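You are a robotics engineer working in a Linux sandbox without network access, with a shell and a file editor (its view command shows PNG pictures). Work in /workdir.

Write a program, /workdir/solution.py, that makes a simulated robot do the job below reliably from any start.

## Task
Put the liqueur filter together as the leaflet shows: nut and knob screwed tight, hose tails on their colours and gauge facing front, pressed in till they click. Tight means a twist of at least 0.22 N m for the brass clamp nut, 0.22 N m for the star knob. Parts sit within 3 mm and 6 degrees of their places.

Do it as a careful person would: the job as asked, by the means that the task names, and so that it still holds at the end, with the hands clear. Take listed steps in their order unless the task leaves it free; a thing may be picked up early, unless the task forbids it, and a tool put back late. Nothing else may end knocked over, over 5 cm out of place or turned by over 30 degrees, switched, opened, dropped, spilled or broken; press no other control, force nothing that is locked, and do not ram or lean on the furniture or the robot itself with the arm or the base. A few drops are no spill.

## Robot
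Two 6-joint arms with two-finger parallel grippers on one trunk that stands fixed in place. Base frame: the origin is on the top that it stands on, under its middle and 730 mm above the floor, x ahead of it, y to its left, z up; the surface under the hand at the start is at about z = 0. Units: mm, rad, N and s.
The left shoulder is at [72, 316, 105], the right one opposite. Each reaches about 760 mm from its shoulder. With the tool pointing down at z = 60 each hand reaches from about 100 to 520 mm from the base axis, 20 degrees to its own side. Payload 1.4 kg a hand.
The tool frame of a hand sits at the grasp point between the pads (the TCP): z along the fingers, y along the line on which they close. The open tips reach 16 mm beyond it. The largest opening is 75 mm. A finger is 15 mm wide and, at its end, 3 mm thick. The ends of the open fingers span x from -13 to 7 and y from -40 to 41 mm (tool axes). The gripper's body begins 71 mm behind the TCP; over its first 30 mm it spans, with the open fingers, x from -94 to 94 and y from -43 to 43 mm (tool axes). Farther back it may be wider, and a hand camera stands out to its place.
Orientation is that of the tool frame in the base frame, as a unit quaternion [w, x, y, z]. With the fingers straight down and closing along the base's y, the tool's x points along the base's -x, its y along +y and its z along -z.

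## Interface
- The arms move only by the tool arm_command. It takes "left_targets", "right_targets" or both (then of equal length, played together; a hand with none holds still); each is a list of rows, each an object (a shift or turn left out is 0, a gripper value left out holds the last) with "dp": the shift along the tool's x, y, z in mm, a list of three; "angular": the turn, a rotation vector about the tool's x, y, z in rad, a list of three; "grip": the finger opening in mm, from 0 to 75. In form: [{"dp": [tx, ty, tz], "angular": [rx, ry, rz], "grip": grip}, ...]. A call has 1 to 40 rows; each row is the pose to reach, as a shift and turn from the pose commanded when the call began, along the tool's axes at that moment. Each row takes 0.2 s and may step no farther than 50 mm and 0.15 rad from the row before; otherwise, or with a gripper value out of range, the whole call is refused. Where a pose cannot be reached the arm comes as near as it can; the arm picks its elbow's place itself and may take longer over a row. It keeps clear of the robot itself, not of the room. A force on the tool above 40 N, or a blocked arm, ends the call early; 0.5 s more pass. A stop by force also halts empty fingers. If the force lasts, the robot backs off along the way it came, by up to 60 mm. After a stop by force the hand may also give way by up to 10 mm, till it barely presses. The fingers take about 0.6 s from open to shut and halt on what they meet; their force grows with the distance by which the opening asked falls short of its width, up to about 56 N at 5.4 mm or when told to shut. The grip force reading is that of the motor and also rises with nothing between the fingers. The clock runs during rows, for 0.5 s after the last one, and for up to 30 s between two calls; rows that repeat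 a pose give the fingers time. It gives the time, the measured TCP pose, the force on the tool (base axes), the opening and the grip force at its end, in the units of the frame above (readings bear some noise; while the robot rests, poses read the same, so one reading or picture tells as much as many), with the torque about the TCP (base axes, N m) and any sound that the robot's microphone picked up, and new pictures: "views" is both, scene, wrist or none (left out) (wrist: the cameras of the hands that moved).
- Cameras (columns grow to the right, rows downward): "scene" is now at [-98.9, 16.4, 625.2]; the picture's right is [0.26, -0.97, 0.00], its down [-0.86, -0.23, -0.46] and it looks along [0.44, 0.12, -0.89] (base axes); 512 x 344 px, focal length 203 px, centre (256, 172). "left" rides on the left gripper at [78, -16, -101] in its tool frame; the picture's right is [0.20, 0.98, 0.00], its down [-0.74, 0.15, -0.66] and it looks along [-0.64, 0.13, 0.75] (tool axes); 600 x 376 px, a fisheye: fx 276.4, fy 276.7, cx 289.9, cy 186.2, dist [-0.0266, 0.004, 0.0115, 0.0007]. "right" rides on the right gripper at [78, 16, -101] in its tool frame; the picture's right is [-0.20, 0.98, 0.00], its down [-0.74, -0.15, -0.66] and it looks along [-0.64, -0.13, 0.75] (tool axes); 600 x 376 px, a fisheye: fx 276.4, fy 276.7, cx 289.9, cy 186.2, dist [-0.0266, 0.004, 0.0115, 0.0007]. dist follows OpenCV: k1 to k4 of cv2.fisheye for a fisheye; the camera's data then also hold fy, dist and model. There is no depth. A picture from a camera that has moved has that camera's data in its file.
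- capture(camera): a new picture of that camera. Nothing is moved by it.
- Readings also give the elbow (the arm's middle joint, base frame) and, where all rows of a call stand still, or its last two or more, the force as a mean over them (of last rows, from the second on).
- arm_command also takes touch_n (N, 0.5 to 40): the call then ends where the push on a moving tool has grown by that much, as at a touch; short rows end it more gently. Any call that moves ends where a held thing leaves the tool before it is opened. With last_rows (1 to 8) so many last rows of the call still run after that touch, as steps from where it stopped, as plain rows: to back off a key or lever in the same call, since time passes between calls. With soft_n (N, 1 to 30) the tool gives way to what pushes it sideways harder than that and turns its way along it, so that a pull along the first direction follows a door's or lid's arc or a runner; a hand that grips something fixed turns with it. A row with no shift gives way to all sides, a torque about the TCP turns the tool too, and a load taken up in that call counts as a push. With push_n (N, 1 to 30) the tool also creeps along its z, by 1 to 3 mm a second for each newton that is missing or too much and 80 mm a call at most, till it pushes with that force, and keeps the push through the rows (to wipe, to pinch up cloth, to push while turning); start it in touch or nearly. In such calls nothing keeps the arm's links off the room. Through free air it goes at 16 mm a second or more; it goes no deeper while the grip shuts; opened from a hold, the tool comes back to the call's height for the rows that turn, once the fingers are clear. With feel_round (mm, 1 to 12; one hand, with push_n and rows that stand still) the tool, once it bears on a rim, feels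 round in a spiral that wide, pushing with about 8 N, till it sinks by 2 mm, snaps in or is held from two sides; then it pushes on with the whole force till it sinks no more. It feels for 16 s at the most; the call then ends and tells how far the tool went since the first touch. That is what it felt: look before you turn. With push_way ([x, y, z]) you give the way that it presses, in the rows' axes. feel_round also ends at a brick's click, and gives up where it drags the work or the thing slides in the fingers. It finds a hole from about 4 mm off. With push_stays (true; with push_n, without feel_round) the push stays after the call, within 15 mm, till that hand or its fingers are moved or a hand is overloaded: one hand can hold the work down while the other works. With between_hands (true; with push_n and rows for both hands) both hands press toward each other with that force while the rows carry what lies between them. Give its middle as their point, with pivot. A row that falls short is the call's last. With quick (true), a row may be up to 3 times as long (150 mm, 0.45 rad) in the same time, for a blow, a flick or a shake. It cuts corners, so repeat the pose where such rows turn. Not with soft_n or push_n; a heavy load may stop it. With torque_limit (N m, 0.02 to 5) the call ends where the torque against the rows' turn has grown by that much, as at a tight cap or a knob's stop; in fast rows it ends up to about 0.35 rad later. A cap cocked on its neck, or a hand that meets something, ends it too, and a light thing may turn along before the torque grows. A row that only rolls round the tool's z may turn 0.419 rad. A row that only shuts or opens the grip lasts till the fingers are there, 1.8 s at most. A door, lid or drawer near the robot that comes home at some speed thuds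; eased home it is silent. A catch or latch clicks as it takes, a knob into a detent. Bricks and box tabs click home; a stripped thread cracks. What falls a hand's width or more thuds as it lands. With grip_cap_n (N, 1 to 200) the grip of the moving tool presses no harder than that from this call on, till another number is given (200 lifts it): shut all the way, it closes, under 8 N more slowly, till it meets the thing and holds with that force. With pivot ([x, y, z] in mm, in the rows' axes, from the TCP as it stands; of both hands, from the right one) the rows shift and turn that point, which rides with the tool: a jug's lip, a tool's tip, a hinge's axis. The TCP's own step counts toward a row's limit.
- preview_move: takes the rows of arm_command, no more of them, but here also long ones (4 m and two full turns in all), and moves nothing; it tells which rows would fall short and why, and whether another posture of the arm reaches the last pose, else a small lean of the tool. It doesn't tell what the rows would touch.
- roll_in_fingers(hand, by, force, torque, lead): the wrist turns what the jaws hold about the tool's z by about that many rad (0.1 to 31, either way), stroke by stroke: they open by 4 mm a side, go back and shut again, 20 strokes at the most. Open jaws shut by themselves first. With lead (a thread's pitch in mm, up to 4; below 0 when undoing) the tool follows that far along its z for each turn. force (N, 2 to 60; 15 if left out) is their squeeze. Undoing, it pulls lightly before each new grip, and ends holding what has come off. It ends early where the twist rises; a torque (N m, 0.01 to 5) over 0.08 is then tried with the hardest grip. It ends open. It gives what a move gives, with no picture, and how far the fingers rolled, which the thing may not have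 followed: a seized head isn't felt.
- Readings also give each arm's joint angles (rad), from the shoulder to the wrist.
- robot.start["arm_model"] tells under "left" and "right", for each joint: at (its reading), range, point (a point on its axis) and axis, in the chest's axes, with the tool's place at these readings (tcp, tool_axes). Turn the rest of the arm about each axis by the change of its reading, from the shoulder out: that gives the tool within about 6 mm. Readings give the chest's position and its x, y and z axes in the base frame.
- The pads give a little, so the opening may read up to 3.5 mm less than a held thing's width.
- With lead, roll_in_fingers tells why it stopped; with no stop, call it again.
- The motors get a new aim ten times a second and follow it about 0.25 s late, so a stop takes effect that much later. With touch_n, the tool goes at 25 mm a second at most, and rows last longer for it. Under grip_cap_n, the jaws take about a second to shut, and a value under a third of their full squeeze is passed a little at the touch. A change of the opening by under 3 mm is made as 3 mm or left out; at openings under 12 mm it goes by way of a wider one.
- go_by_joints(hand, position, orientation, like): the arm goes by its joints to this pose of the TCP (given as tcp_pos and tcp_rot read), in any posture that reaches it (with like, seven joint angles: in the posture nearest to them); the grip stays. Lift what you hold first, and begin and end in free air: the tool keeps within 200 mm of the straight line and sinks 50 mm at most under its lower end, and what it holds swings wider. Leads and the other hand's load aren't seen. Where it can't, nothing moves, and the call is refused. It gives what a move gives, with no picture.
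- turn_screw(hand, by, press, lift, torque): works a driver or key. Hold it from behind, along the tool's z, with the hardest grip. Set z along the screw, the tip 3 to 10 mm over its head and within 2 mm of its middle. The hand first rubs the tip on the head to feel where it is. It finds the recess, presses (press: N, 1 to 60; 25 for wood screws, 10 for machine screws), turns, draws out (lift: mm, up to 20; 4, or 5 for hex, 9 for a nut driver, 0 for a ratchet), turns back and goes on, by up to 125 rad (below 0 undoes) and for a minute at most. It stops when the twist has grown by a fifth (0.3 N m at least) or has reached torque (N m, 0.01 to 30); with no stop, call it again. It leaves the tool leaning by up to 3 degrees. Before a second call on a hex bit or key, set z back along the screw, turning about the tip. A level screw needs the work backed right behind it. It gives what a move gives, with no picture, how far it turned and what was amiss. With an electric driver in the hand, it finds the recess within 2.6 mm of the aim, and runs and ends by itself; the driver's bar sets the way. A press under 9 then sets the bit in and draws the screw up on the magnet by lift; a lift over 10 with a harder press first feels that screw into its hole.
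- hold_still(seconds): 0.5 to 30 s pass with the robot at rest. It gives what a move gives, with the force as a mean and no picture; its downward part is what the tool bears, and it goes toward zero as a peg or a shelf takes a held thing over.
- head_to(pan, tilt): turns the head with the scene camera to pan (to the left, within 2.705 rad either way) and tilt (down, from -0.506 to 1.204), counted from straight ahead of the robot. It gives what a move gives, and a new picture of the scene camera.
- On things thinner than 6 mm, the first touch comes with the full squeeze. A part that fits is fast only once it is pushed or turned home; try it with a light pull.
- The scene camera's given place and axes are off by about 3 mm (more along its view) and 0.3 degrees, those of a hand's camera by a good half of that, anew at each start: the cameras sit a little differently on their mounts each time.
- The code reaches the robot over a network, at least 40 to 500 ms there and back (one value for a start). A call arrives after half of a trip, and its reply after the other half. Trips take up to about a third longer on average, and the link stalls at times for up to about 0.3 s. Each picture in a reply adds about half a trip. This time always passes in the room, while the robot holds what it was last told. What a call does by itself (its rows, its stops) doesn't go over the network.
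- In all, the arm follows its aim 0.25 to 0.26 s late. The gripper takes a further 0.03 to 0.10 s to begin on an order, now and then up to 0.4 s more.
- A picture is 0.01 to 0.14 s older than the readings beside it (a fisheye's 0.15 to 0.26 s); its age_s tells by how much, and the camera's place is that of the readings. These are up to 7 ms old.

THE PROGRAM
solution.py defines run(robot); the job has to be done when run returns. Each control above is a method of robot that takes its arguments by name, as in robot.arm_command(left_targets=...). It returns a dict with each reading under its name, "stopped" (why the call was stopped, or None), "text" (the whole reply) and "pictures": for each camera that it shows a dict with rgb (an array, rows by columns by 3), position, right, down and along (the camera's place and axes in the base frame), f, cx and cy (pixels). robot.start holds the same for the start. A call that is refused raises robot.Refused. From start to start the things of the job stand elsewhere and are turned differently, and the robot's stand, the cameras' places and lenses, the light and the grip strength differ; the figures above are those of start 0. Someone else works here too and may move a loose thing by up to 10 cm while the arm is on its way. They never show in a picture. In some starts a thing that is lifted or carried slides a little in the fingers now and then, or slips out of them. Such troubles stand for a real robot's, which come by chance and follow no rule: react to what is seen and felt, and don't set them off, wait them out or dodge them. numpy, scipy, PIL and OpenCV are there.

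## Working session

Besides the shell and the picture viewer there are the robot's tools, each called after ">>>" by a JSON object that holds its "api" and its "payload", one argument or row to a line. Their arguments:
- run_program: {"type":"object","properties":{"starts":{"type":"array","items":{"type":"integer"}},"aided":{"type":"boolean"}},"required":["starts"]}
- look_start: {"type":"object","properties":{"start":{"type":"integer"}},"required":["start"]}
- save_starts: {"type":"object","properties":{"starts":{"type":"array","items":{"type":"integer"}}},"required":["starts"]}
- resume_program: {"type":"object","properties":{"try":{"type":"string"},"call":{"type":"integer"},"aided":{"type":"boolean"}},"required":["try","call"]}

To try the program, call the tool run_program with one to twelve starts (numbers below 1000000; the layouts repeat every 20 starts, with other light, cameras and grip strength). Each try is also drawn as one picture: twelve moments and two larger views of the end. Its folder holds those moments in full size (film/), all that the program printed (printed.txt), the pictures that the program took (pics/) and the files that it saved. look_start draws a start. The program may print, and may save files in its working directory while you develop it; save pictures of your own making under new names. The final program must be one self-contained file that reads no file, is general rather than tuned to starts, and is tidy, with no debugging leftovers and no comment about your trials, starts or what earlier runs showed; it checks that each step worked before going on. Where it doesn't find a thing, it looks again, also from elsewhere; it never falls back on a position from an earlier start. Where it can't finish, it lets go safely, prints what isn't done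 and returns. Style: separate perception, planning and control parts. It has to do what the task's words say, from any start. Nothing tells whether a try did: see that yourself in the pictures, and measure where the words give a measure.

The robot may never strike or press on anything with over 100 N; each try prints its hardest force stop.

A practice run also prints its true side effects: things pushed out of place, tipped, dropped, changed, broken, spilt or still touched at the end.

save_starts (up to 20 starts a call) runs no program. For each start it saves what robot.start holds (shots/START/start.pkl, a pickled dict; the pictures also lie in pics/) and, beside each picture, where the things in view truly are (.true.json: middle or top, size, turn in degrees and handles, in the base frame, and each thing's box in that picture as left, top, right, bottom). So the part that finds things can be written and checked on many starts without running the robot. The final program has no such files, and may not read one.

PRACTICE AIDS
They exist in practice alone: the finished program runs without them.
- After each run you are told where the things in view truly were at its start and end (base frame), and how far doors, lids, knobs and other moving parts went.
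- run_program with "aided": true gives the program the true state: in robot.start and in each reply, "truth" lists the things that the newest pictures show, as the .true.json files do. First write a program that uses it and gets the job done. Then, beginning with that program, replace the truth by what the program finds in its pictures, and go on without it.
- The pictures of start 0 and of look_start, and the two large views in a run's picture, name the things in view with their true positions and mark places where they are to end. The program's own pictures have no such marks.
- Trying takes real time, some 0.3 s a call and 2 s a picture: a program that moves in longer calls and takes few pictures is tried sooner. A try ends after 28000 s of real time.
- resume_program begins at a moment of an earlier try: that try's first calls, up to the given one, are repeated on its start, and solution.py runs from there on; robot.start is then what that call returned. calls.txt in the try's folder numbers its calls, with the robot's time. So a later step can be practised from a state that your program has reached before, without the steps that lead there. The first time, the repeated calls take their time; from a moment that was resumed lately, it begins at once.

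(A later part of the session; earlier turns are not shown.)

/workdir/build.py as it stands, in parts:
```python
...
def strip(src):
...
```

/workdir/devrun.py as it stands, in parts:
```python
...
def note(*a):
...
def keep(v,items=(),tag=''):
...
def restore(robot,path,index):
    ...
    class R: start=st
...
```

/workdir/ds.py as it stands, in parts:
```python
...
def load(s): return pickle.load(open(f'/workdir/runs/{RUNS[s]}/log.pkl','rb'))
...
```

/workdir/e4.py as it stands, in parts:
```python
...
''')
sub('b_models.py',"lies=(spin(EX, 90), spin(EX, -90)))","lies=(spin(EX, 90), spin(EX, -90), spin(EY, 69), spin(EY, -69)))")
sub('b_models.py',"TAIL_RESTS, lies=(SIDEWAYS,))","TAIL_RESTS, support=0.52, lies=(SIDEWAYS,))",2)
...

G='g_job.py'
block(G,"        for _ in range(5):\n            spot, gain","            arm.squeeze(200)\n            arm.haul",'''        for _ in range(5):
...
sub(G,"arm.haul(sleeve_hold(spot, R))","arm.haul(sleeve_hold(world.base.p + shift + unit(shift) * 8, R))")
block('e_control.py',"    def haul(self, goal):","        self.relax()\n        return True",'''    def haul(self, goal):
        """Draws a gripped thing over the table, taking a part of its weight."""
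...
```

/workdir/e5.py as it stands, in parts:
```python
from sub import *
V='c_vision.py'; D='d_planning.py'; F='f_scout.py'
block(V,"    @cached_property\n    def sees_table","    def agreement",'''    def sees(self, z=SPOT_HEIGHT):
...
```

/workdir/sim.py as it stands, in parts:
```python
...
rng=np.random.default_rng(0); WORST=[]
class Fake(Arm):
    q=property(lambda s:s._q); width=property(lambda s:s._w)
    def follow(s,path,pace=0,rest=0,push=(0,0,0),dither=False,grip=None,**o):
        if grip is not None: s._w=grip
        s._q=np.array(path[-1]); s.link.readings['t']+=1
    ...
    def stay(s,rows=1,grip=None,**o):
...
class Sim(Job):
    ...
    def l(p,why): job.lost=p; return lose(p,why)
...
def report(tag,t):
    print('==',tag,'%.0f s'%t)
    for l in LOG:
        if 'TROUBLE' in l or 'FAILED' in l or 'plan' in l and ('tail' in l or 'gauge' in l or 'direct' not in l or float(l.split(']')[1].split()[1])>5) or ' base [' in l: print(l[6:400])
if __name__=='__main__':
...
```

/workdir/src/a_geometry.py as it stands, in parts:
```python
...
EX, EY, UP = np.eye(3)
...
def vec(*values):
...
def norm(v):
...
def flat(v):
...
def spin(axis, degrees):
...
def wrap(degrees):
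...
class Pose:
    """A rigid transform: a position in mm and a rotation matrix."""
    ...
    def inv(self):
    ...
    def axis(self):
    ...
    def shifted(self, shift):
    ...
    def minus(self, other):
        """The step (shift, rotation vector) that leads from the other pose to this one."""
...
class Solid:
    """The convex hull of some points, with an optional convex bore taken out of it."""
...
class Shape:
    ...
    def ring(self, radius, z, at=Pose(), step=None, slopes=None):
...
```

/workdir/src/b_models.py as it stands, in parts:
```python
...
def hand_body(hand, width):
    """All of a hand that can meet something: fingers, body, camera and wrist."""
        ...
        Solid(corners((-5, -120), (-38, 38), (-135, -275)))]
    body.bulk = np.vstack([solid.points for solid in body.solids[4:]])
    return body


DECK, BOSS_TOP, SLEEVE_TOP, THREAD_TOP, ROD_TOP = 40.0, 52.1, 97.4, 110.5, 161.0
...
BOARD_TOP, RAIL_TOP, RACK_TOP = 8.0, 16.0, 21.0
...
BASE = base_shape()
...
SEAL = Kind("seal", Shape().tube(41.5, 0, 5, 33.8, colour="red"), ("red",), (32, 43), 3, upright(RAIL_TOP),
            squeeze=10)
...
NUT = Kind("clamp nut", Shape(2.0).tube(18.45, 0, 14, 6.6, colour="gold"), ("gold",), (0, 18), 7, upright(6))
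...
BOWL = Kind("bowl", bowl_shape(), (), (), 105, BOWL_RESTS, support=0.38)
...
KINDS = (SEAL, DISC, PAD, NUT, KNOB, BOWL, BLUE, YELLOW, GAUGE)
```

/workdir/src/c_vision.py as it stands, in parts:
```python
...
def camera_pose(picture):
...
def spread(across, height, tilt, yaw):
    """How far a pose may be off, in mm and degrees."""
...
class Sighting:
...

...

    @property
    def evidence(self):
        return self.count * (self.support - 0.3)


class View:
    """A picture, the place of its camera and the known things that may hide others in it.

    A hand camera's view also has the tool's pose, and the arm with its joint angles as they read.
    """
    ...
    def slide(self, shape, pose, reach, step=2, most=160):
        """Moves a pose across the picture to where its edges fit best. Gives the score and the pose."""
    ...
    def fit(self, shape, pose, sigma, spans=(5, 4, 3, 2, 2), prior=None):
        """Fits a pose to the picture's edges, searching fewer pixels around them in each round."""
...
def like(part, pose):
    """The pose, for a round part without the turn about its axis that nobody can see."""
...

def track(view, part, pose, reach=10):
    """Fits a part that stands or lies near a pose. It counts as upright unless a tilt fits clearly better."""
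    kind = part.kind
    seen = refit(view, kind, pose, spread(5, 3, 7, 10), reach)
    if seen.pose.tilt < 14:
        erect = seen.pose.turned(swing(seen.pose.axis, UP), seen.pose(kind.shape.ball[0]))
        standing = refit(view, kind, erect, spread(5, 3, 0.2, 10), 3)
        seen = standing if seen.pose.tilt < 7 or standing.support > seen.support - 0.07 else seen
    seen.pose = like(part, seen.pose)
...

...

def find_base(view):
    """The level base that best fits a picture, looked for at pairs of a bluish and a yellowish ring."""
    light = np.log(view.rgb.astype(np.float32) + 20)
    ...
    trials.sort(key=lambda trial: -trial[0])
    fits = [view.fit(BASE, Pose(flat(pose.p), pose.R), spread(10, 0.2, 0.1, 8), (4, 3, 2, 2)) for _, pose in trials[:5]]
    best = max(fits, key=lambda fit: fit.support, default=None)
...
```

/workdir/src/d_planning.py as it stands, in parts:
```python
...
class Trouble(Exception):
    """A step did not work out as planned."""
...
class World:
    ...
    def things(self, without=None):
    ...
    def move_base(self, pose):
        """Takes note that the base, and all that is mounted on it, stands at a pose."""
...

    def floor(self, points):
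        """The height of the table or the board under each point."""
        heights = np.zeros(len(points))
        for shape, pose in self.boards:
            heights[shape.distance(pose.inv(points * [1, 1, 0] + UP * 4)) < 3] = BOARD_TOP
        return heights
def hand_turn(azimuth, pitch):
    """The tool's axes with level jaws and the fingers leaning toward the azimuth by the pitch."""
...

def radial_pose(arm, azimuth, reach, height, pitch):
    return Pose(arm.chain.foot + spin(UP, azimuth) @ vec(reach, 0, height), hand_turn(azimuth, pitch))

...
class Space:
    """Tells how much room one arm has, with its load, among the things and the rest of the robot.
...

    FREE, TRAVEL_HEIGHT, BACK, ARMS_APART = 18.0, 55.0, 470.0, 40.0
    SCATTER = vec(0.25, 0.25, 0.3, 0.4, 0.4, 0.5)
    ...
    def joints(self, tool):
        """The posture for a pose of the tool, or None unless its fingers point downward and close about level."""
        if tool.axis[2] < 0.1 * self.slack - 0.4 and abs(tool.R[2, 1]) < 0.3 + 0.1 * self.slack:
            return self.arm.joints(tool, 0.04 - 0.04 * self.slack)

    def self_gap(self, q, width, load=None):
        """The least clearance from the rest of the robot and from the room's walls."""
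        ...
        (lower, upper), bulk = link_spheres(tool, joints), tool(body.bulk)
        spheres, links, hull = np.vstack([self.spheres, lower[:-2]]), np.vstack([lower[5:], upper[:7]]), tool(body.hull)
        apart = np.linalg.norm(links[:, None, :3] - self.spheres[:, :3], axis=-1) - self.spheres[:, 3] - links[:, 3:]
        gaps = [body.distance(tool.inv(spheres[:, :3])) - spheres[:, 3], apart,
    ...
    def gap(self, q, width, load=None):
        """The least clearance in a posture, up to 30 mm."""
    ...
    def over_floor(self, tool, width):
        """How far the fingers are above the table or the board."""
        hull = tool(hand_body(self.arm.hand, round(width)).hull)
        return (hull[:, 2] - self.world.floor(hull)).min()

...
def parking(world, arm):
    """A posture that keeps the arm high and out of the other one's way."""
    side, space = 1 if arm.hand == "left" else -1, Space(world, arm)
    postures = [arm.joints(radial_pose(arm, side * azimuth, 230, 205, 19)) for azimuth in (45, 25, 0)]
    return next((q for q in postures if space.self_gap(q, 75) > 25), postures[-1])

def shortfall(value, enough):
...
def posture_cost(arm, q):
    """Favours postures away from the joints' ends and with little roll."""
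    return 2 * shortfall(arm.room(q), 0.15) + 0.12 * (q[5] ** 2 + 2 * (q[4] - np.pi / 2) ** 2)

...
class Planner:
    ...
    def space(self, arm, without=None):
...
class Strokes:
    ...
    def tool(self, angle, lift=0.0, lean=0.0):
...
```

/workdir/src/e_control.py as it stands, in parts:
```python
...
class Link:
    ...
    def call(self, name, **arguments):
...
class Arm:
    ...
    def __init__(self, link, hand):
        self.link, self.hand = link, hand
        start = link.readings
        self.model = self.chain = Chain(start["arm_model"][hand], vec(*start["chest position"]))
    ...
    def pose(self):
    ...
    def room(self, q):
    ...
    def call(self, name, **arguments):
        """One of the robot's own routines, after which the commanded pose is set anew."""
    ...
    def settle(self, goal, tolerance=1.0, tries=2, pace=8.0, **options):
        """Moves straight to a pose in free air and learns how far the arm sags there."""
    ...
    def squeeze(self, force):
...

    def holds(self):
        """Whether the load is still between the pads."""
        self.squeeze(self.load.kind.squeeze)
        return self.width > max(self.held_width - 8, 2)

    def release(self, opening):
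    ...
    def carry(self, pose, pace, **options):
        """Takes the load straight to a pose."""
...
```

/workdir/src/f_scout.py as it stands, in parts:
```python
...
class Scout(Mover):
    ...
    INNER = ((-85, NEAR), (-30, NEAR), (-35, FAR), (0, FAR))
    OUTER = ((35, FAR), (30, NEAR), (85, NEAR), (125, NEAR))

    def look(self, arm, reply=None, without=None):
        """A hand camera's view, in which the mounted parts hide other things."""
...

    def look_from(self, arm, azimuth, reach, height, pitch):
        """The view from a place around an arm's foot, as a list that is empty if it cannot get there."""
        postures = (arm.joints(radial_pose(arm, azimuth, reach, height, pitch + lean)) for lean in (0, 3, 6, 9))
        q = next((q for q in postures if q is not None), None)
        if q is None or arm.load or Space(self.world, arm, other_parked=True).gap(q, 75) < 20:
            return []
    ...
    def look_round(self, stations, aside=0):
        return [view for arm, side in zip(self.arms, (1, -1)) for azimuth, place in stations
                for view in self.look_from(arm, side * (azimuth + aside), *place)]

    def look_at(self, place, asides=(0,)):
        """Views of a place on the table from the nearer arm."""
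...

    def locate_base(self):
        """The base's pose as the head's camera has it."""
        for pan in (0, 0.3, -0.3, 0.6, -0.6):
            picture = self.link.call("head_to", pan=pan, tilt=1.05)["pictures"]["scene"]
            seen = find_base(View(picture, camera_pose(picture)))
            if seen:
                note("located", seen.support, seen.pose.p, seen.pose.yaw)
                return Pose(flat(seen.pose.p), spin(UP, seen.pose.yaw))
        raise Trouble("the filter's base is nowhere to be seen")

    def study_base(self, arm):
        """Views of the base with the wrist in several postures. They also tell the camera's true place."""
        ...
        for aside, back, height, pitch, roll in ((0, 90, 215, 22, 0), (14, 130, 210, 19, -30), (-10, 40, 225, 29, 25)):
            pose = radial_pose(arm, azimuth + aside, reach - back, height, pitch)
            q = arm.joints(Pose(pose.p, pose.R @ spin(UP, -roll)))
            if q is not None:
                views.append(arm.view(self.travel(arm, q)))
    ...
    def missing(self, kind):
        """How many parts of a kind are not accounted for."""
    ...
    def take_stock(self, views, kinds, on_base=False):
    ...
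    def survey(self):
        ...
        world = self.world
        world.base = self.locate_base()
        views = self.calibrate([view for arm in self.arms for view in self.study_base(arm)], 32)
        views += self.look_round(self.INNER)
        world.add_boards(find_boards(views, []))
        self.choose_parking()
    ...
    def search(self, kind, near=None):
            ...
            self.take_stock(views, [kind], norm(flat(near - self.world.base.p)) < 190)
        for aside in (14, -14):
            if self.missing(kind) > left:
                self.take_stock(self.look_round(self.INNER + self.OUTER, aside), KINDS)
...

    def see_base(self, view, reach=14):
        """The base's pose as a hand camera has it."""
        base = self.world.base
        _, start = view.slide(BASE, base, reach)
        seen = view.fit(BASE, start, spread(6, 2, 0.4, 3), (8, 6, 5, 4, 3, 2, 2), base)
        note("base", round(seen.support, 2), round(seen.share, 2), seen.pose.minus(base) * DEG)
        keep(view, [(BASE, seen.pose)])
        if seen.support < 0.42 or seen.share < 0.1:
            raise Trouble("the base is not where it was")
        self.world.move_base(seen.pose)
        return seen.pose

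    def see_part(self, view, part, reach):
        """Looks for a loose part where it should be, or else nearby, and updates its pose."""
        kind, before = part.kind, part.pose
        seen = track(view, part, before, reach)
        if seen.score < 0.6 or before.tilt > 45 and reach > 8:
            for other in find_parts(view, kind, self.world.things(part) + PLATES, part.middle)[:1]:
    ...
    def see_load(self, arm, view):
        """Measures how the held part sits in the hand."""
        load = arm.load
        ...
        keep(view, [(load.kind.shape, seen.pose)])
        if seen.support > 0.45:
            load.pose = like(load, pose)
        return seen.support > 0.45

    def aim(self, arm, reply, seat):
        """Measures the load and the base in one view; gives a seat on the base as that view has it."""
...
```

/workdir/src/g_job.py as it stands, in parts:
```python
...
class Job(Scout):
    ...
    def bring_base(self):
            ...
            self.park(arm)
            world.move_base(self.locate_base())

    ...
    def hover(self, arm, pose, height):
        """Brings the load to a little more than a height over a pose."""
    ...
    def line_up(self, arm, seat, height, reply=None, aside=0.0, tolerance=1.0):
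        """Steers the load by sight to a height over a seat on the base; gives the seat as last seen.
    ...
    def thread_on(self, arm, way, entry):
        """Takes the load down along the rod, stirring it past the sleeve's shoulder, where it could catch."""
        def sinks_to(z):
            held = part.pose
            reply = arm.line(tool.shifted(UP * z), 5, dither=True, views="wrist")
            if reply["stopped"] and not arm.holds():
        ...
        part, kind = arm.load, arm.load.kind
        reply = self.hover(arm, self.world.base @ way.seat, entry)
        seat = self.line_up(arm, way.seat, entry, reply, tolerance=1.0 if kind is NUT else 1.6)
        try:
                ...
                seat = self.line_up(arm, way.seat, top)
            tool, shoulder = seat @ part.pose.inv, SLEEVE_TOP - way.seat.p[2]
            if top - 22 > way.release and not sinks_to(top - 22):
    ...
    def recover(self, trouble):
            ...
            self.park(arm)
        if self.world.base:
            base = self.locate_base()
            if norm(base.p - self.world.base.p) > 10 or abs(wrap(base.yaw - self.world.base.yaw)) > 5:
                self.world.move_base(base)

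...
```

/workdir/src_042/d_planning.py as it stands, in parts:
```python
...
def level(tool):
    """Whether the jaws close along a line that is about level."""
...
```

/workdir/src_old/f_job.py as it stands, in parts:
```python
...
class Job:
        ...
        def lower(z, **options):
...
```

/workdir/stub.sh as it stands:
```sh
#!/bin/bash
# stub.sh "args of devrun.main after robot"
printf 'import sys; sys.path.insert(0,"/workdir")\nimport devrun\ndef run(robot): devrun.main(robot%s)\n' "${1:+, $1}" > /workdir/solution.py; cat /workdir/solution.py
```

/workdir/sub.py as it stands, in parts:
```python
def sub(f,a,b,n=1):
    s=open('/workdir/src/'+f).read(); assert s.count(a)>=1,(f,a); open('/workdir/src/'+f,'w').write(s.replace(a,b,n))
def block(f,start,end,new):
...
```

```bash
cd /workdir && rm -rf src_043 && cp -r src src_043 && python3 - <<'E'
from sub import *
# models: finger soles
sub('b_models.py','''    body.bulk = np.vstack([solid.points for solid in body.solids[4:]])
''','''    body.bulk = np.vstack([solid.points for solid in body.solids[4:]])
    tips = [solid.points for solid in body.solids[:4:2]]
    body.soles = np.vstack([body.hull] + [np.linspace(tip[:4], tip[4:], 9).reshape(-1, 3) for tip in tips])
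''')
sub('d_planning.py','''        hull = tool(hand_body(self.arm.hand, round(width)).hull)
        return (hull[:, 2] - self.world.floor(hull)).min()''','''        soles = tool(hand_body(self.arm.hand, round(width)).soles)
        return (soles[:, 2] - self.world.floor(soles, 5 - 3 * self.slack)).min()''')
sub('d_planning.py','''    def floor(self, points):
        """The height of the table or the board under each point."""''','''    def on_bare_table(self, part):
        """Whether no board and no other thing is near enough for a part to lean on it."""
        points = part.pose(part.kind.shape.hull)
        others = self.things(part) + self.fixtures
        return not self.floor(points, 10).any() and all(shape.gap(at.inv(points)) > 6 for shape, at in others)

    def assembly(self):
        """The base's shape with the mounted parts as solids that hide some of it."""
        shape = copy(BASE)
        shape.solids = BASE.solids + [Solid((self.base.inv @ part.pose)(solid.points))
                                      for part in self.parts if part.mounted for solid in part.kind.shape.solids]
        return shape

    def floor(self, points, margin=3.0):
        """The height of the table or the board under each point."""''')
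sub('d_planning.py','''UP * 4)) < 3] = BOARD_TOP''','''UP * 4)) < margin] = BOARD_TOP''')
# own body, elbow
sub('d_planning.py','''    FREE, TRAVEL_HEIGHT, BACK, ARMS_APART = 18.0, 55.0, 470.0, 40.0''','''    FREE, TRAVEL_HEIGHT, BACK, ARMS_APART, OFF_OWN_STAND = 18.0, 55.0, 470.0, 40.0, 14.0''')
sub('d_planning.py','''        spheres, links, hull = np.vstack([self.spheres, lower[:-2]]), np.vstack([lower[5:], upper[:7]]), tool(body.hull)
''','''        spheres = np.vstack([self.spheres, lower[:-2] + (0, 0, 0, self.OFF_OWN_STAND)])
        links, hull = np.vstack([lower[5:], upper[:7]]), tool(body.hull)
''')
sub('d_planning.py','''        """The posture for a pose of the tool, or None unless its fingers point downward and close about level."""
        if tool.axis[2] < 0.1 * self.slack - 0.4 and abs(tool.R[2, 1]) < 0.3 + 0.1 * self.slack:
            return self.arm.joints(tool, 0.04 - 0.04 * self.slack)''','''        """The posture for a pose, if the fingers point downward and close about level and the elbow is bent."""
        if tool.axis[2] < 0.1 * self.slack - 0.4 and abs(tool.R[2, 1]) < 0.3 + 0.1 * self.slack:
            q = self.arm.joints(tool, 0.04 - 0.04 * self.slack)
            return q if q is not None and q[2] > 0.72 - 0.17 * self.slack else None''')
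sub('d_planning.py','''    """Favours postures away from the joints' ends and with little roll."""
    return 2 * shortfall(arm.room(q), 0.15) + 0.12''','''    """Favours postures away from the joints' ends, with a well bent elbow and with little roll."""
    return 2 * shortfall(arm.room(q), 0.15) + 3 * shortfall(q[2] - 0.5, 0.7) + 0.12''')
# vision
sub('c_vision.py','''def track(view, part, pose, reach=10):
    """Fits a part that stands or lies near a pose. It counts as upright unless a tilt fits clearly better."""''','''def track(view, part, pose, reach=10, may_lean=True):
    """Fits a part that stands or lies near a pose. It counts as upright unless a lean fits clearly better."""''')
sub('c_vision.py','''    if seen.pose.tilt < 14:
''','''    if seen.pose.tilt < (14 if may_lean else 25):
''')
sub('c_vision.py','''        seen = standing if seen.pose.tilt < 7 or standing.support > seen.support - 0.07 else seen''','''        seen = standing if seen.pose.tilt < 7 or standing.support > seen.support - (0.07 if may_lean else 0.25) else seen''')
sub('f_scout.py','''        seen = track(view, part, before, reach)
''','''        seen = track(view, part, before, reach, not self.world.on_bare_table(part))
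''')
sub('c_vision.py','''def find_base(view):
    """The level base that best fits a picture, looked for at pairs of a bluish and a yellowish ring."""''','''def find_base(view, shape, last=None):
    """The level base that best fits a picture: where it was last, or at a pair of a bluish and a yellowish ring."""''')
sub('c_vision.py','''    fits = [view.fit(BASE, Pose(flat(pose.p), pose.R), spread(10, 0.2, 0.1, 8), (4, 3, 2, 2)) for _, pose in trials[:5]]''','''    starts = [pose for _, pose in trials[:5]] + ([view.slide(shape, last, 3, 1)[1]] if last else [])
    fits = [view.fit(shape, Pose(flat(pose.p), pose.R), spread(10, 0.2, 0.1, 8), (4, 3, 2, 2)) for pose in starts]''')
block('f_scout.py','    def locate_base(self):','    def study_base','''    def locate_base(self):
        """The base's pose as the head's camera has it, or None."""
        for pan in (0, 0.3, -0.3, 0.6, -0.6):
            picture = self.link.call("head_to", pan=pan, tilt=1.05)["pictures"]["scene"]
            seen = find_base(View(picture, camera_pose(picture)), self.world.assembly(), self.world.base)
            if seen:
                note("located", seen.support, seen.pose.p, seen.pose.yaw)
                return Pose(flat(seen.pose.p), spin(UP, seen.pose.yaw))
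        return None

''')
sub('f_scout.py','''        world.base = self.locate_base()
''','''        world.base = self.locate_base()
        if not world.base:
            raise Trouble("the filter's base is nowhere to be seen")
''')
sub('g_job.py','''            world.move_base(self.locate_base())''','''            world.move_base(self.locate_base() or world.base)''')
sub('g_job.py','''        if self.world.base:
            base = self.locate_base()
            if norm(base.p - self.world.base.p) > 10 or abs(wrap(base.yaw - self.world.base.yaw)) > 5:
                self.world.move_base(base)''','''        base = self.world.base and self.locate_base()
        if base and (norm(base.p - self.world.base.p) > 10 or abs(wrap(base.yaw - self.world.base.yaw)) > 5):
            self.world.move_base(base)''')
block('f_scout.py','    def see_base(self','    def see_part','''    def see_base(self, view, reach=14):
        """The base's pose as a hand camera has it, or as it was known if too little of it is in sight."""
        base = self.world.base
        _, start = view.slide(BASE, base, reach)
        seen = view.fit(BASE, start, spread(6, 2, 0.4, 2), (8, 6, 5, 4, 3, 2, 2), base)
        note("base", round(seen.support, 2), round(seen.share, 2), seen.count, seen.pose.minus(base) * DEG)
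        keep(view, [(BASE, seen.pose)])
        if seen.share < 0.15 and (seen.support < 0.65 or seen.count < 25):
            return base
        if seen.support < 0.42:
            raise Trouble("the base is not where it was")
        self.world.move_base(seen.pose)
        return seen.pose

''')
sub('f_scout.py','''        if seen.support > 0.45:
            load.pose = like(load, pose)
        return seen.support > 0.45
''','''        found = seen.support > 0.75 * load.kind.support and arm.is_full
        if found:
            load.pose = like(load, pose)
        return found
''')
sub('f_scout.py','''"""Measures how the held part sits in the hand."""''','''"""Measures how the held part sits in the hand; tells whether it is there."""''')
sub('e_control.py','''    def holds(self):
        """Whether the load is still between the pads."""
        self.squeeze(self.load.kind.squeeze)
        return self.width > max(self.held_width - 8, 2)
''','''    @property
    def is_full(self):
        return self.width > max(self.held_width - 8, 2)

    def holds(self):
        """Whether the load is still between the pads."""
        self.squeeze(self.load.kind.squeeze)
        return self.is_full
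''')
# search stations
sub('f_scout.py','''    OUTER = ((35, FAR), (30, NEAR), (85, NEAR), (125, NEAR))
''','''    OUTER = ((35, FAR), (30, NEAR), (85, NEAR), (125, NEAR))
    ROUND_THE_FOOT = [(azimuth, (165, 165, 0, roll)) for azimuth, roll in ((-85, 95), (-25, 95), (35, 95), (35, -95), (95, -95))]
''')
sub('f_scout.py','''    def look_from(self, arm, azimuth, reach, height, pitch):
        """The view from a place around an arm's foot, as a list that is empty if it cannot get there."""
        postures = (arm.joints(radial_pose(arm, azimuth, reach, height, pitch + lean)) for lean in (0, 3, 6, 9))
''','''    def look_from(self, arm, azimuth, reach, height, pitch, roll=0):
        """The view from a place around an arm's foot, as a list that is empty if it cannot get there."""
        postures = (arm.joints(radial_pose(arm, azimuth, reach, height, pitch + lean, roll * arm.side)) for lean in (0, 3, 6, 9))
''')
sub('f_scout.py','''        return [view for arm, side in zip(self.arms, (1, -1)) for azimuth, place in stations
                for view in self.look_from(arm, side * (azimuth + aside), *place)]''','''        return [view for arm in self.arms for azimuth, place in stations
                for view in self.look_from(arm, arm.side * (azimuth + aside), *place)]''')
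sub('f_scout.py','''            pose = radial_pose(arm, azimuth + aside, reach - back, height, pitch)
            q = arm.joints(Pose(pose.p, pose.R @ spin(UP, -roll)))
''','''            q = arm.joints(radial_pose(arm, azimuth + aside, reach - back, height, pitch, -roll))
''')
sub('d_planning.py','''def radial_pose(arm, azimuth, reach, height, pitch):
    return Pose(arm.chain.foot + spin(UP, azimuth) @ vec(reach, 0, height), hand_turn(azimuth, pitch))''','''def radial_pose(arm, azimuth, reach, height, pitch, roll=0):
    return Pose(arm.chain.foot + spin(UP, azimuth) @ vec(reach, 0, height), hand_turn(azimuth, pitch) @ spin(UP, roll))''')
sub('d_planning.py','''    side, space = 1 if arm.hand == "left" else -1, Space(world, arm)
    postures = [arm.joints(radial_pose(arm, side * azimuth, 230, 205, 19)) for azimuth in (45, 25, 0)]
    return next((q for q in postures if space.self_gap(q, 75) > 25), postures[-1])''','''    postures = [arm.joints(radial_pose(arm, arm.side * azimuth, 230, 205, 19)) for azimuth in (45, 25, 0)]
    return next((q for q in postures if Space(world, arm).self_gap(q, 75) > 20), postures[-1])''')
sub('e_control.py','''        self.link, self.hand = link, hand
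''','''        self.link, self.hand, self.side = link, hand, 1 if hand == "left" else -1
''')
block('f_scout.py','''        for aside in (14, -14):
            if self.missing(kind) > left:''','    def see_base','''        for stations, aside in ((self.INNER + self.OUTER, 14), (self.ROUND_THE_FOOT, 0), (self.INNER + self.OUTER, -14)):
            if self.missing(kind) > left:
                self.take_stock(self.look_round(stations, aside), KINDS)
            if self.missing(kind) > left and near is not None and aside:
                self.take_stock(self.look_at(self.world.base.p, (-aside, aside / 3, aside * 1.5)), [kind], True)

''')
block('g_job.py','''        reply = self.hover(arm, self.world.base @ way.seat, entry)
        seat = self.line_up(arm, way.seat, entry, reply, tol''','''            tool, shoulder =''','''        reply, heights = self.hover(arm, self.world.base @ way.seat, entry), {SEAL: (42,), BOWL: (74, 42)}.get(kind, ())
        top = min([entry, *heights])
        if heights:
            seat = self.aim(arm, reply, way.seat)
            arm.settle(seat.shifted(UP * entry) @ part.pose.inv, 3)
        else:
            seat = self.line_up(arm, way.seat, entry, reply, tolerance=1.0 if kind is NUT else 1.6)
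        try:
            for height in heights:
                reply = arm.carry(seat.shifted(UP * height), 8, dither=True, views="wrist")
                seat = self.line_up(arm, way.seat, height, reply, tolerance=1.0 if height == top else 2.5)
''')
sub('g_job.py','''        """Takes the load down along the rod, stirring it past the sleeve's shoulder, where it could catch."""''','''        """Takes the load down along the rod, stirring it past the sleeve's shoulder, where it could catch.

        The seal and the bowl are wide enough to be lined up on the way down.
        """''')
E
sed -n '/def thread_on/,/def find_on_rod/p' src/g_job.py; cat > t46.py <<'E'
import devrun,sys,glob; from devrun import *
job=restore(None,'runs/043_start206',13); 
for arm in job.arms:
    print(arm.hand,[ (round(Space(job.world,arm).self_gap(arm.joints(radial_pose(arm,arm.side*a,230,205,19)),75)),) for a in (45,25,0)],[round(Space(job.world,arm,other_parked=True).gap(arm.joints(radial_pose(arm,arm.side*a,r,h,p+3,ro)),75)) for a,r,h,p,ro in ((-30,165,170,0,0),(-25,165,165,0,95),(-25,165,165,0,-95),(0,150,170,0,0),(0,170,205,19,0))])
import json
for f in sorted(glob.glob('runs/043_start206/pics/*scene.json'))[-3:]:
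    P=json.load(open(f)); P['rgb']=cv2.imread(f.replace('.json','.png'))[...,::-1].copy(); 
    s=find_base(View(P,camera_pose(P)),job.world.assembly(),job.world.base); print(s and (s.support,s.pose.p,s.pose.yaw))
E
python3 t46.py
```

```text
    def thread_on(self, arm, way, entry):
        """Takes the load down along the rod, stirring it past the sleeve's shoulder, where it could catch.

        The seal and the bowl are wide enough to be lined up on the way down.
        """
        def sinks_to(z):
            held = part.pose
            reply = arm.line(tool.shifted(UP * z), 5, dither=True, views="wrist")
            if reply["stopped"] and not arm.holds():
                raise Trouble(f"the {kind.name} slipped out of the hand")
            seen = self.see_load(arm, self.look(arm, reply))
            lag = (arm.pose @ part.pose).p[2] - seat.p[2] - z
            note("down", z, lag, between(held.axis, part.pose.axis), arm.reading("ft_force"))
            return seen and lag < 4 and between(held.axis, part.pose.axis) < 5

        part, kind = arm.load, arm.load.kind
        reply, heights = self.hover(arm, self.world.base @ way.seat, entry), {SEAL: (42,), BOWL: (74, 42)}.get(kind, ())
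        top = min([entry, *heights])
        if heights:
            seat = self.aim(arm, reply, way.seat)
            arm.settle(seat.shifted(UP * entry) @ part.pose.inv, 3)
        else:
            seat = self.line_up(arm, way.seat, entry, reply, tolerance=1.0 if kind is NUT else 1.6)
        try:
            for height in heights:
                reply = arm.carry(seat.shifted(UP * height), 8, dither=True, views="wrist")
                seat = self.line_up(arm, way.seat, height, reply, tolerance=1.0 if height == top else 2.5)
            tool, shoulder = seat @ part.pose.inv, SLEEVE_TOP - way.seat.p[2]
            if top - 22 > way.release and not sinks_to(top - 22):
                raise Trouble(f"the {kind.name} caught on the rod")
            if kind in STACK and way.release < shoulder:
                arm.line(tool.shifted(UP * (shoulder + 4)), 5, dither=True)
                arm.stir(tool.shifted(UP * max(shoulder - 4, way.release)), 4, min(7, shoulder + 3 - way.release))
            sinks_to(way.release)
        except Trouble:
            arm.line(arm.pose.shifted(UP * (seat.p[2] + entry - (arm.pose @ part.pose).p[2])), 10)
            raise

    def find_on_rod(self, kind, height):Traceback (most recent call last):
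  File "/workdir/t46.py", line 4, in <module>
    print(arm.hand,[ (round(Space(job.world,arm).self_gap(arm.joints(radial_pose(arm,arm.side*a,230,205,19)),75)),) for a in (45,25,0)],[round(Space(job.world,arm,other_parked=True).gap(arm.joints(radial_pose(arm,arm.side*a,r,h,p+3,ro)),75)) for a,r,h,p,ro in ((-30,165,170,0,0),(-25,165,165,0,95),(-25,165,165,0,-95),(0,150,170,0,0),(0,170,205,19,0))])
                                                                                                                                               ~~~~~~~~~~~~~~~~~~~~~~~~~~~~~~~~~~~~~~~~~~^^^^^^^^^^^^^^^^^^^^^^^^^^^^^^^^^^^^^^^^^^^^^^^^^^^^^^^
  File "/workdir/src/d_planning.py", line 176, in gap
    tool = self.arm.chain.pose(q)
  File "/workdir/src/a_geometry.py", line 312, in pose
    return self.frames(q)[0]
           ~~~~~~~~~~~^^^
  File "/workdir/src/a_geometry.py", line 305, in frames
    for point, axis, angle in zip(self.points, self.axes, q - self.home):
                                                          ~~^~~~~~~~~~~
TypeError: unsupported operand type(s) for -: 'NoneType' and 'float'
```

```bash
cd /workdir && cat > t46.py <<'E'
import devrun,sys,glob; from devrun import *
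job=restore(None,'runs/043_start206',13); 
for arm in job.arms:
    S=Space(job.world,arm,other_parked=True)
    print(arm.hand,[round(S.self_gap(arm.joints(radial_pose(arm,arm.side*a,230,205,19)),75)) for a in (45,25,0)],[[q is not None and round(S.gap(q,75)) for l in (0,3,6,9) for q in [arm.joints(radial_pose(arm,arm.side*a,r,h,p+l,ro))]] for a,r,h,p,ro in ((-30,165,170,0,0),(-25,165,165,0,95),(-25,165,165,0,-95),(0,150,170,0,0),(0,170,205,19,0))])
import json
for f in sorted(glob.glob('runs/043_start206/pics/*scene.json'))[-3:]:
    P=json.load(open(f)); P['rgb']=cv2.imread(f.replace('.json','.png'))[...,::-1].copy(); 
    s=find_base(View(P,camera_pose(P)),job.world.assembly(),job.world.base); print(s and (s.support,s.pose.p,s.pose.yaw))
E
python3 t46.py
```

```text
left [72, 72, 72] [[False, False, 25, 27], [False, False, 30, 30], [False, False, 30, 30], [False, False, 15, 17], [30, 30, 30, 30]]
right [-120, -50, 66] [[False, 23, 25, 27], [False, 30, 30, 30], [False, 30, 23, 14], [False, 15, 15, 17], [30, 30, 30, 30]]
(0.8636343479156494, array([306.5, 139.4,   0. ]), -163.71702179124784)
(0.8202253580093384, array([304.5, 140.9,   0. ]), -163.69837360577594)
(0.8954502940177917, array([306.9, 138.9,   0. ]), -163.70058343439186)
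```

```bash
cd /workdir && python3 - <<'E'
from sub import *
sub('f_scout.py','other_parked=True).gap(q, 75) < 20:','other_parked=True).gap(q, 75) < 12:')
E
(timeout 560 python3 sim.py 043s201:1 043s202:1 043s203:1 > /tmp/a.txt 2>&1 &  timeout 560 python3 sim.py 043s206:1 043s208:1 043s210:1 > /tmp/b.txt 2>&1; wait); cat /tmp/a.txt /tmp/b.txt | cut -c1-140
```

```text
== 043s201 45 s
TROUBLE draw the base near CRASH Traceback (most recent call last):
  File "/workdir/src/g_job.py", line 385, in attempt
    action()
    ~~~~~~^^
  File "/workdir/src/g_job.py", line 348, in <lambda>
    return name, lambda: action(*arguments)
                         ~~~~~~^^^^^^^^^^^^
  File "/workdir/src/g_job.py", line 32, in bring_base
    arm.squeeze(200)
    ~~~~~~~~~~~^^^^^
  File "
TROUBLE draw the base near CRASH Traceback (most recent call last):
  File "/workdir/src/g_job.py", line 385, in attempt
    action()
    ~~~~~~^^
  File "/workdir/src/g_job.py", line 348, in <lambda>
    return name, lambda: action(*arguments)
                         ~~~~~~^^^^^^^^^^^^
  File "/workdir/src/g_job.py", line 32, in bring_base
    arm.squeeze(200)
    ~~~~~~~~~~~^^^^^
  File "
TROUBLE draw the base near CRASH Traceback (most recent call last):
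  File "/workdir/src/g_job.py", line 385, in attempt
    action()
    ~~~~~~^^
  File "/workdir/src/g_job.py", line 348, in <lambda>
    return name, lambda: action(*arguments)
                         ~~~~~~^^^^^^^^^^^^
  File "/workdir/src/g_job.py", line 32, in bring_base
    arm.squeeze(200)
    ~~~~~~~~~~~^^^^^
  File "
TROUBLE draw the base near CRASH Traceback (most recent call last):
  File "/workdir/src/g_job.py", line 385, in attempt
    action()
    ~~~~~~^^
  File "/workdir/src/g_job.py", line 348, in <lambda>
    return name, lambda: action(*arguments)
                         ~~~~~~^^^^^^^^^^^^
  File "/workdir/src/g_job.py", line 32, in bring_base
    arm.squeeze(200)
    ~~~~~~~~~~~^^^^^
  File "
TROUBLE draw the base near CRASH Traceback (most recent call last):
  File "/workdir/src/g_job.py", line 385, in attempt
    action()
    ~~~~~~^^
  File "/workdir/src/g_job.py", line 348, in <lambda>
    return name, lambda: action(*arguments)
                         ~~~~~~^^^^^^^^^^^^
  File "/workdir/src/g_job.py", line 32, in bring_base
    arm.squeeze(200)
    ~~~~~~~~~~~^^^^^
  File "
TROUBLE draw the base near CRASH Traceback (most recent call last):
  File "/workdir/src/g_job.py", line 385, in attempt
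    action()
    ~~~~~~^^
  File "/workdir/src/g_job.py", line 348, in <lambda>
    return name, lambda: action(*arguments)
                         ~~~~~~^^^^^^^^^^^^
  File "/workdir/src/g_job.py", line 32, in bring_base
    arm.squeeze(200)
    ~~~~~~~~~~~^^^^^
  File "
TROUBLE draw the base near CRASH Traceback (most recent call last):
  File "/workdir/src/g_job.py", line 385, in attempt
    action()
    ~~~~~~^^
  File "/workdir/src/g_job.py", line 348, in <lambda>
    return name, lambda: action(*arguments)
                         ~~~~~~^^^^^^^^^^^^
  File "/workdir/src/g_job.py", line 32, in bring_base
    arm.squeeze(200)
    ~~~~~~~~~~~^^^^^
  File "
TROUBLE draw the base near CRASH Traceback (most recent call last):
  File "/workdir/src/g_job.py", line 385, in attempt
    action()
    ~~~~~~^^
  File "/workdir/src/g_job.py", line 348, in <lambda>
    return name, lambda: action(*arguments)
                         ~~~~~~^^^^^^^^^^^^
  File "/workdir/src/g_job.py", line 32, in bring_base
    arm.squeeze(200)
    ~~~~~~~~~~~^^^^^
  File "
TROUBLE draw the base near CRASH Traceback (most recent call last):
  File "/workdir/src/g_job.py", line 385, in attempt
    action()
    ~~~~~~^^
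  File "/workdir/src/g_job.py", line 348, in <lambda>
    return name, lambda: action(*arguments)
                         ~~~~~~^^^^^^^^^^^^
  File "/workdir/src/g_job.py", line 32, in bring_base
    arm.squeeze(200)
    ~~~~~~~~~~~^^^^^
  File "
FAILED draw the base near
base [296.  117.8   0. ] 175.12
plan gauge [ 217.3 -213.    40.1] right 6.72 (20, 180) 40 stand
plan gauge [218.3 148.5  66.6] left 2.86 (28, 90, -15) 64 direct
plan blue tail [213.6 -72.5  31.3] left 3.11 (10, 9.5) 44 direct
plan yellow tail [ 214.6 -143.2   28.8] left 3.94 (28, 9.5) 44 direct
== 043s202 49 s
base [ 308.2 -181.6    0. ] -16.87
plan drain disc [ 37.3 120.6   7.6] left 2.73 (0, 8.5) 75 table
plan gauge [ 217.4 -502.1   41.2] right 1.28 (10, 90, -15) 64 direct
plan blue tail [ 222.  -360.5   29.3] right 3.87 (0, 9.5) 44 direct
plan yellow tail [ 219.6 -432.4   27.4] right 3.51 (0, 9.5) 44 direct
== 043s203 36 s
base [292.8 148.9   0. ] 25.91
plan gauge [ 217.7 -196.    37.1] right 2.02 (10, 90, -15) 64 direct
plan blue tail [195.4  -7.2  16.4] left 11.52 (-52, 9.5) 44 stand
plan blue tail [231.3  92.3  55. ] left 2.22 (0, 9.5) 44 direct
plan yellow tail [ 212.7 -124.8   28.8] left 4.83 (-10, 9.5) 44 direct
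== 043s206 39 s
base [304.  136.9   0. ] -163.54
plan gauge [ 220.3 -204.8   38.8] right 5.78 (20, 180) 40 stand
plan gauge [220.5 137.2  66.6] left 2.22 (28, 90, -15) 64 direct
plan blue tail [205.4 -12.9  13.8] left 9.57 (-56, 9.5) 44 stand
plan blue tail [374.  182.5  54.9] left 2.79 (0, 9.5) 44 direct
plan yellow tail [ 218.2 -133.8   34.3] left 3.46 (-10, 9.5) 44 direct
== 043s208 40 s
TROUBLE draw the base near CRASH Traceback (most recent call last):
  File "/workdir/src/g_job.py", line 385, in attempt
    action()
    ~~~~~~^^
  File "/workdir/src/g_job.py", line 348, in <lambda>
    return name, lambda: action(*arguments)
                         ~~~~~~^^^^^^^^^^^^
  File "/workdir/src/g_job.py", line 32, in bring_base
    arm.squeeze(200)
    ~~~~~~~~~~~^^^^^
  File "
TROUBLE draw the base near CRASH Traceback (most recent call last):
  File "/workdir/src/g_job.py", line 385, in attempt
    action()
    ~~~~~~^^
  File "/workdir/src/g_job.py", line 348, in <lambda>
    return name, lambda: action(*arguments)
                         ~~~~~~^^^^^^^^^^^^
  File "/workdir/src/g_job.py", line 32, in bring_base
    arm.squeeze(200)
    ~~~~~~~~~~~^^^^^
  File "
TROUBLE draw the base near CRASH Traceback (most recent call last):
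  File "/workdir/src/g_job.py", line 385, in attempt
    action()
    ~~~~~~^^
  File "/workdir/src/g_job.py", line 348, in <lambda>
    return name, lambda: action(*arguments)
                         ~~~~~~^^^^^^^^^^^^
  File "/workdir/src/g_job.py", line 32, in bring_base
    arm.squeeze(200)
    ~~~~~~~~~~~^^^^^
  File "
TROUBLE draw the base near CRASH Traceback (most recent call last):
  File "/workdir/src/g_job.py", line 385, in attempt
    action()
    ~~~~~~^^
  File "/workdir/src/g_job.py", line 348, in <lambda>
    return name, lambda: action(*arguments)
                         ~~~~~~^^^^^^^^^^^^
  File "/workdir/src/g_job.py", line 32, in bring_base
    arm.squeeze(200)
    ~~~~~~~~~~~^^^^^
  File "
TROUBLE draw the base near CRASH Traceback (most recent call last):
  File "/workdir/src/g_job.py", line 385, in attempt
    action()
    ~~~~~~^^
  File "/workdir/src/g_job.py", line 348, in <lambda>
    return name, lambda: action(*arguments)
                         ~~~~~~^^^^^^^^^^^^
  File "/workdir/src/g_job.py", line 32, in bring_base
    arm.squeeze(200)
    ~~~~~~~~~~~^^^^^
  File "
TROUBLE draw the base near CRASH Traceback (most recent call last):
  File "/workdir/src/g_job.py", line 385, in attempt
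    action()
    ~~~~~~^^
  File "/workdir/src/g_job.py", line 348, in <lambda>
    return name, lambda: action(*arguments)
                         ~~~~~~^^^^^^^^^^^^
  File "/workdir/src/g_job.py", line 32, in bring_base
    arm.squeeze(200)
    ~~~~~~~~~~~^^^^^
  File "
TROUBLE draw the base near CRASH Traceback (most recent call last):
  File "/workdir/src/g_job.py", line 385, in attempt
    action()
    ~~~~~~^^
  File "/workdir/src/g_job.py", line 348, in <lambda>
    return name, lambda: action(*arguments)
                         ~~~~~~^^^^^^^^^^^^
  File "/workdir/src/g_job.py", line 32, in bring_base
    arm.squeeze(200)
    ~~~~~~~~~~~^^^^^
  File "
TROUBLE draw the base near CRASH Traceback (most recent call last):
  File "/workdir/src/g_job.py", line 385, in attempt
    action()
    ~~~~~~^^
  File "/workdir/src/g_job.py", line 348, in <lambda>
    return name, lambda: action(*arguments)
                         ~~~~~~^^^^^^^^^^^^
  File "/workdir/src/g_job.py", line 32, in bring_base
    arm.squeeze(200)
    ~~~~~~~~~~~^^^^^
  File "
TROUBLE draw the base near CRASH Traceback (most recent call last):
  File "/workdir/src/g_job.py", line 385, in attempt
    action()
    ~~~~~~^^
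  File "/workdir/src/g_job.py", line 348, in <lambda>
    return name, lambda: action(*arguments)
                         ~~~~~~^^^^^^^^^^^^
  File "/workdir/src/g_job.py", line 32, in bring_base
    arm.squeeze(200)
    ~~~~~~~~~~~^^^^^
  File "
FAILED draw the base near
base [ 340.1 -210.8    0. ] 3.31
plan gauge [ 253.4 -557.3   39.1] right 1.55 (0, 90, -8) 64 direct
plan blue tail [ 248.2 -346.3   14.6] right 8.28 (59, 9.5) 44 stand
plan blue tail [ 261.6 -239.4   55. ] right 3.18 (-10, 9.5) 44 direct
plan yellow tail [ 254.8 -486.5   23.7] right 3.97 (0, 9.5) 44 direct
== 043s210 35 s
TROUBLE draw the base near CRASH Traceback (most recent call last):
  File "/workdir/src/g_job.py", line 385, in attempt
    action()
    ~~~~~~^^
  File "/workdir/src/g_job.py", line 348, in <lambda>
    return name, lambda: action(*arguments)
                         ~~~~~~^^^^^^^^^^^^
  File "/workdir/src/g_job.py", line 32, in bring_base
    arm.squeeze(200)
    ~~~~~~~~~~~^^^^^
  File "
TROUBLE draw the base near CRASH Traceback (most recent call last):
  File "/workdir/src/g_job.py", line 385, in attempt
    action()
    ~~~~~~^^
  File "/workdir/src/g_job.py", line 348, in <lambda>
    return name, lambda: action(*arguments)
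                         ~~~~~~^^^^^^^^^^^^
  File "/workdir/src/g_job.py", line 32, in bring_base
    arm.squeeze(200)
    ~~~~~~~~~~~^^^^^
  File "
TROUBLE draw the base near CRASH Traceback (most recent call last):
  File "/workdir/src/g_job.py", line 385, in attempt
    action()
    ~~~~~~^^
  File "/workdir/src/g_job.py", line 348, in <lambda>
    return name, lambda: action(*arguments)
                         ~~~~~~^^^^^^^^^^^^
  File "/workdir/src/g_job.py", line 32, in bring_base
    arm.squeeze(200)
    ~~~~~~~~~~~^^^^^
  File "
TROUBLE draw the base near CRASH Traceback (most recent call last):
  File "/workdir/src/g_job.py", line 385, in attempt
    action()
    ~~~~~~^^
  File "/workdir/src/g_job.py", line 348, in <lambda>
    return name, lambda: action(*arguments)
                         ~~~~~~^^^^^^^^^^^^
  File "/workdir/src/g_job.py", line 32, in bring_base
    arm.squeeze(200)
    ~~~~~~~~~~~^^^^^
  File "
TROUBLE draw the base near CRASH Traceback (most recent call last):
  File "/workdir/src/g_job.py", line 385, in attempt
    action()
    ~~~~~~^^
  File "/workdir/src/g_job.py", line 348, in <lambda>
    return name, lambda: action(*arguments)
                         ~~~~~~^^^^^^^^^^^^
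  File "/workdir/src/g_job.py", line 32, in bring_base
    arm.squeeze(200)
    ~~~~~~~~~~~^^^^^
  File "
TROUBLE draw the base near CRASH Traceback (most recent call last):
  File "/workdir/src/g_job.py", line 385, in attempt
    action()
    ~~~~~~^^
  File "/workdir/src/g_job.py", line 348, in <lambda>
    return name, lambda: action(*arguments)
                         ~~~~~~^^^^^^^^^^^^
  File "/workdir/src/g_job.py", line 32, in bring_base
    arm.squeeze(200)
    ~~~~~~~~~~~^^^^^
  File "
TROUBLE draw the base near CRASH Traceback (most recent call last):
  File "/workdir/src/g_job.py", line 385, in attempt
    action()
    ~~~~~~^^
  File "/workdir/src/g_job.py", line 348, in <lambda>
    return name, lambda: action(*arguments)
                         ~~~~~~^^^^^^^^^^^^
  File "/workdir/src/g_job.py", line 32, in bring_base
    arm.squeeze(200)
    ~~~~~~~~~~~^^^^^
  File "
TROUBLE draw the base near CRASH Traceback (most recent call last):
  File "/workdir/src/g_job.py", line 385, in attempt
    action()
    ~~~~~~^^
  File "/workdir/src/g_job.py", line 348, in <lambda>
    return name, lambda: action(*arguments)
                         ~~~~~~^^^^^^^^^^^^
  File "/workdir/src/g_job.py", line 32, in bring_base
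    arm.squeeze(200)
    ~~~~~~~~~~~^^^^^
  File "
TROUBLE draw the base near CRASH Traceback (most recent call last):
  File "/workdir/src/g_job.py", line 385, in attempt
    action()
    ~~~~~~^^
  File "/workdir/src/g_job.py", line 348, in <lambda>
    return name, lambda: action(*arguments)
                         ~~~~~~^^^^^^^^^^^^
  File "/workdir/src/g_job.py", line 32, in bring_base
    arm.squeeze(200)
    ~~~~~~~~~~~^^^^^
  File "
FAILED draw the base near
base [359.8  -1.1   0. ] -9.98
plan gauge [ 254.1 -313.8   41.9] right 2.44 (0, 90, -15) 64 direct
plan blue tail [ 260.7 -176.4   27.9] right 3.83 (0, 9.5) 44 direct
plan yellow tail [ 256.5 -246.1   31.4] right 4.14 (10, 9.5) 44 direct
```

```bash
cd /workdir && python3 - <<'E'
s=open('sim.py').read()
s=s.replace("class Fake(Arm):\n","class Fake(Arm):\n    want=16\n")
s=s.replace("print(l[6:400])","out.append(l[6:130] if 'CRASH' not in l else l[6:40]+' ... '+l.strip()[-230:])\n    for l in dict.fromkeys(out): print(l,'x%d'%out.count(l) if out.count(l)>1 else '')").replace("    print('==',tag,'%.0f s'%t)","    print('==',tag,'%.0f s'%t); out=[]")
open('sim.py','w').write(s)
E
(timeout 560 python3 sim.py 043s201:1 > /tmp/a.txt 2>&1 &  timeout 560 python3 sim.py 043s210:1 > /tmp/b.txt 2>&1; wait); cat /tmp/a.txt /tmp/b.txt | cut -c1-300 | head -30; ./stub.sh >/dev/null
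```

```text
== 043s201 43 s
base [228.4  95.3   0. ] 175.12 
plan gauge [ 217.3 -213.    40.1] right 4.79 (-10, 90, 15) 64 stand 
plan gauge [310.1 112.4  66.6] left 1.58 (20, 90, -15) 64 direct 
plan blue tail [213.6 -72.5  31.3] left 3.07 (10, 9.5) 44 direct 
plan yellow tail [ 214.6 -143.2   28.8] left 3.82 (28, 9.5) 44 direct 
== 043s210 33 s
base [192.4  61.7   0. ] -9.98 
plan gauge [ 254.1 -313.8   41.9] right 5.64 (10, 180) 40 stand 
plan gauge [118.4 103.2  66.6] left 1.90 (0, 270, -8) 64 direct 
plan blue tail [ 260.7 -176.4   27.9] right 3.62 (0, 9.5) 44 direct 
plan yellow tail [ 256.5 -246.1   31.4] right 3.11 (0, 9.5) 44 direct 
```

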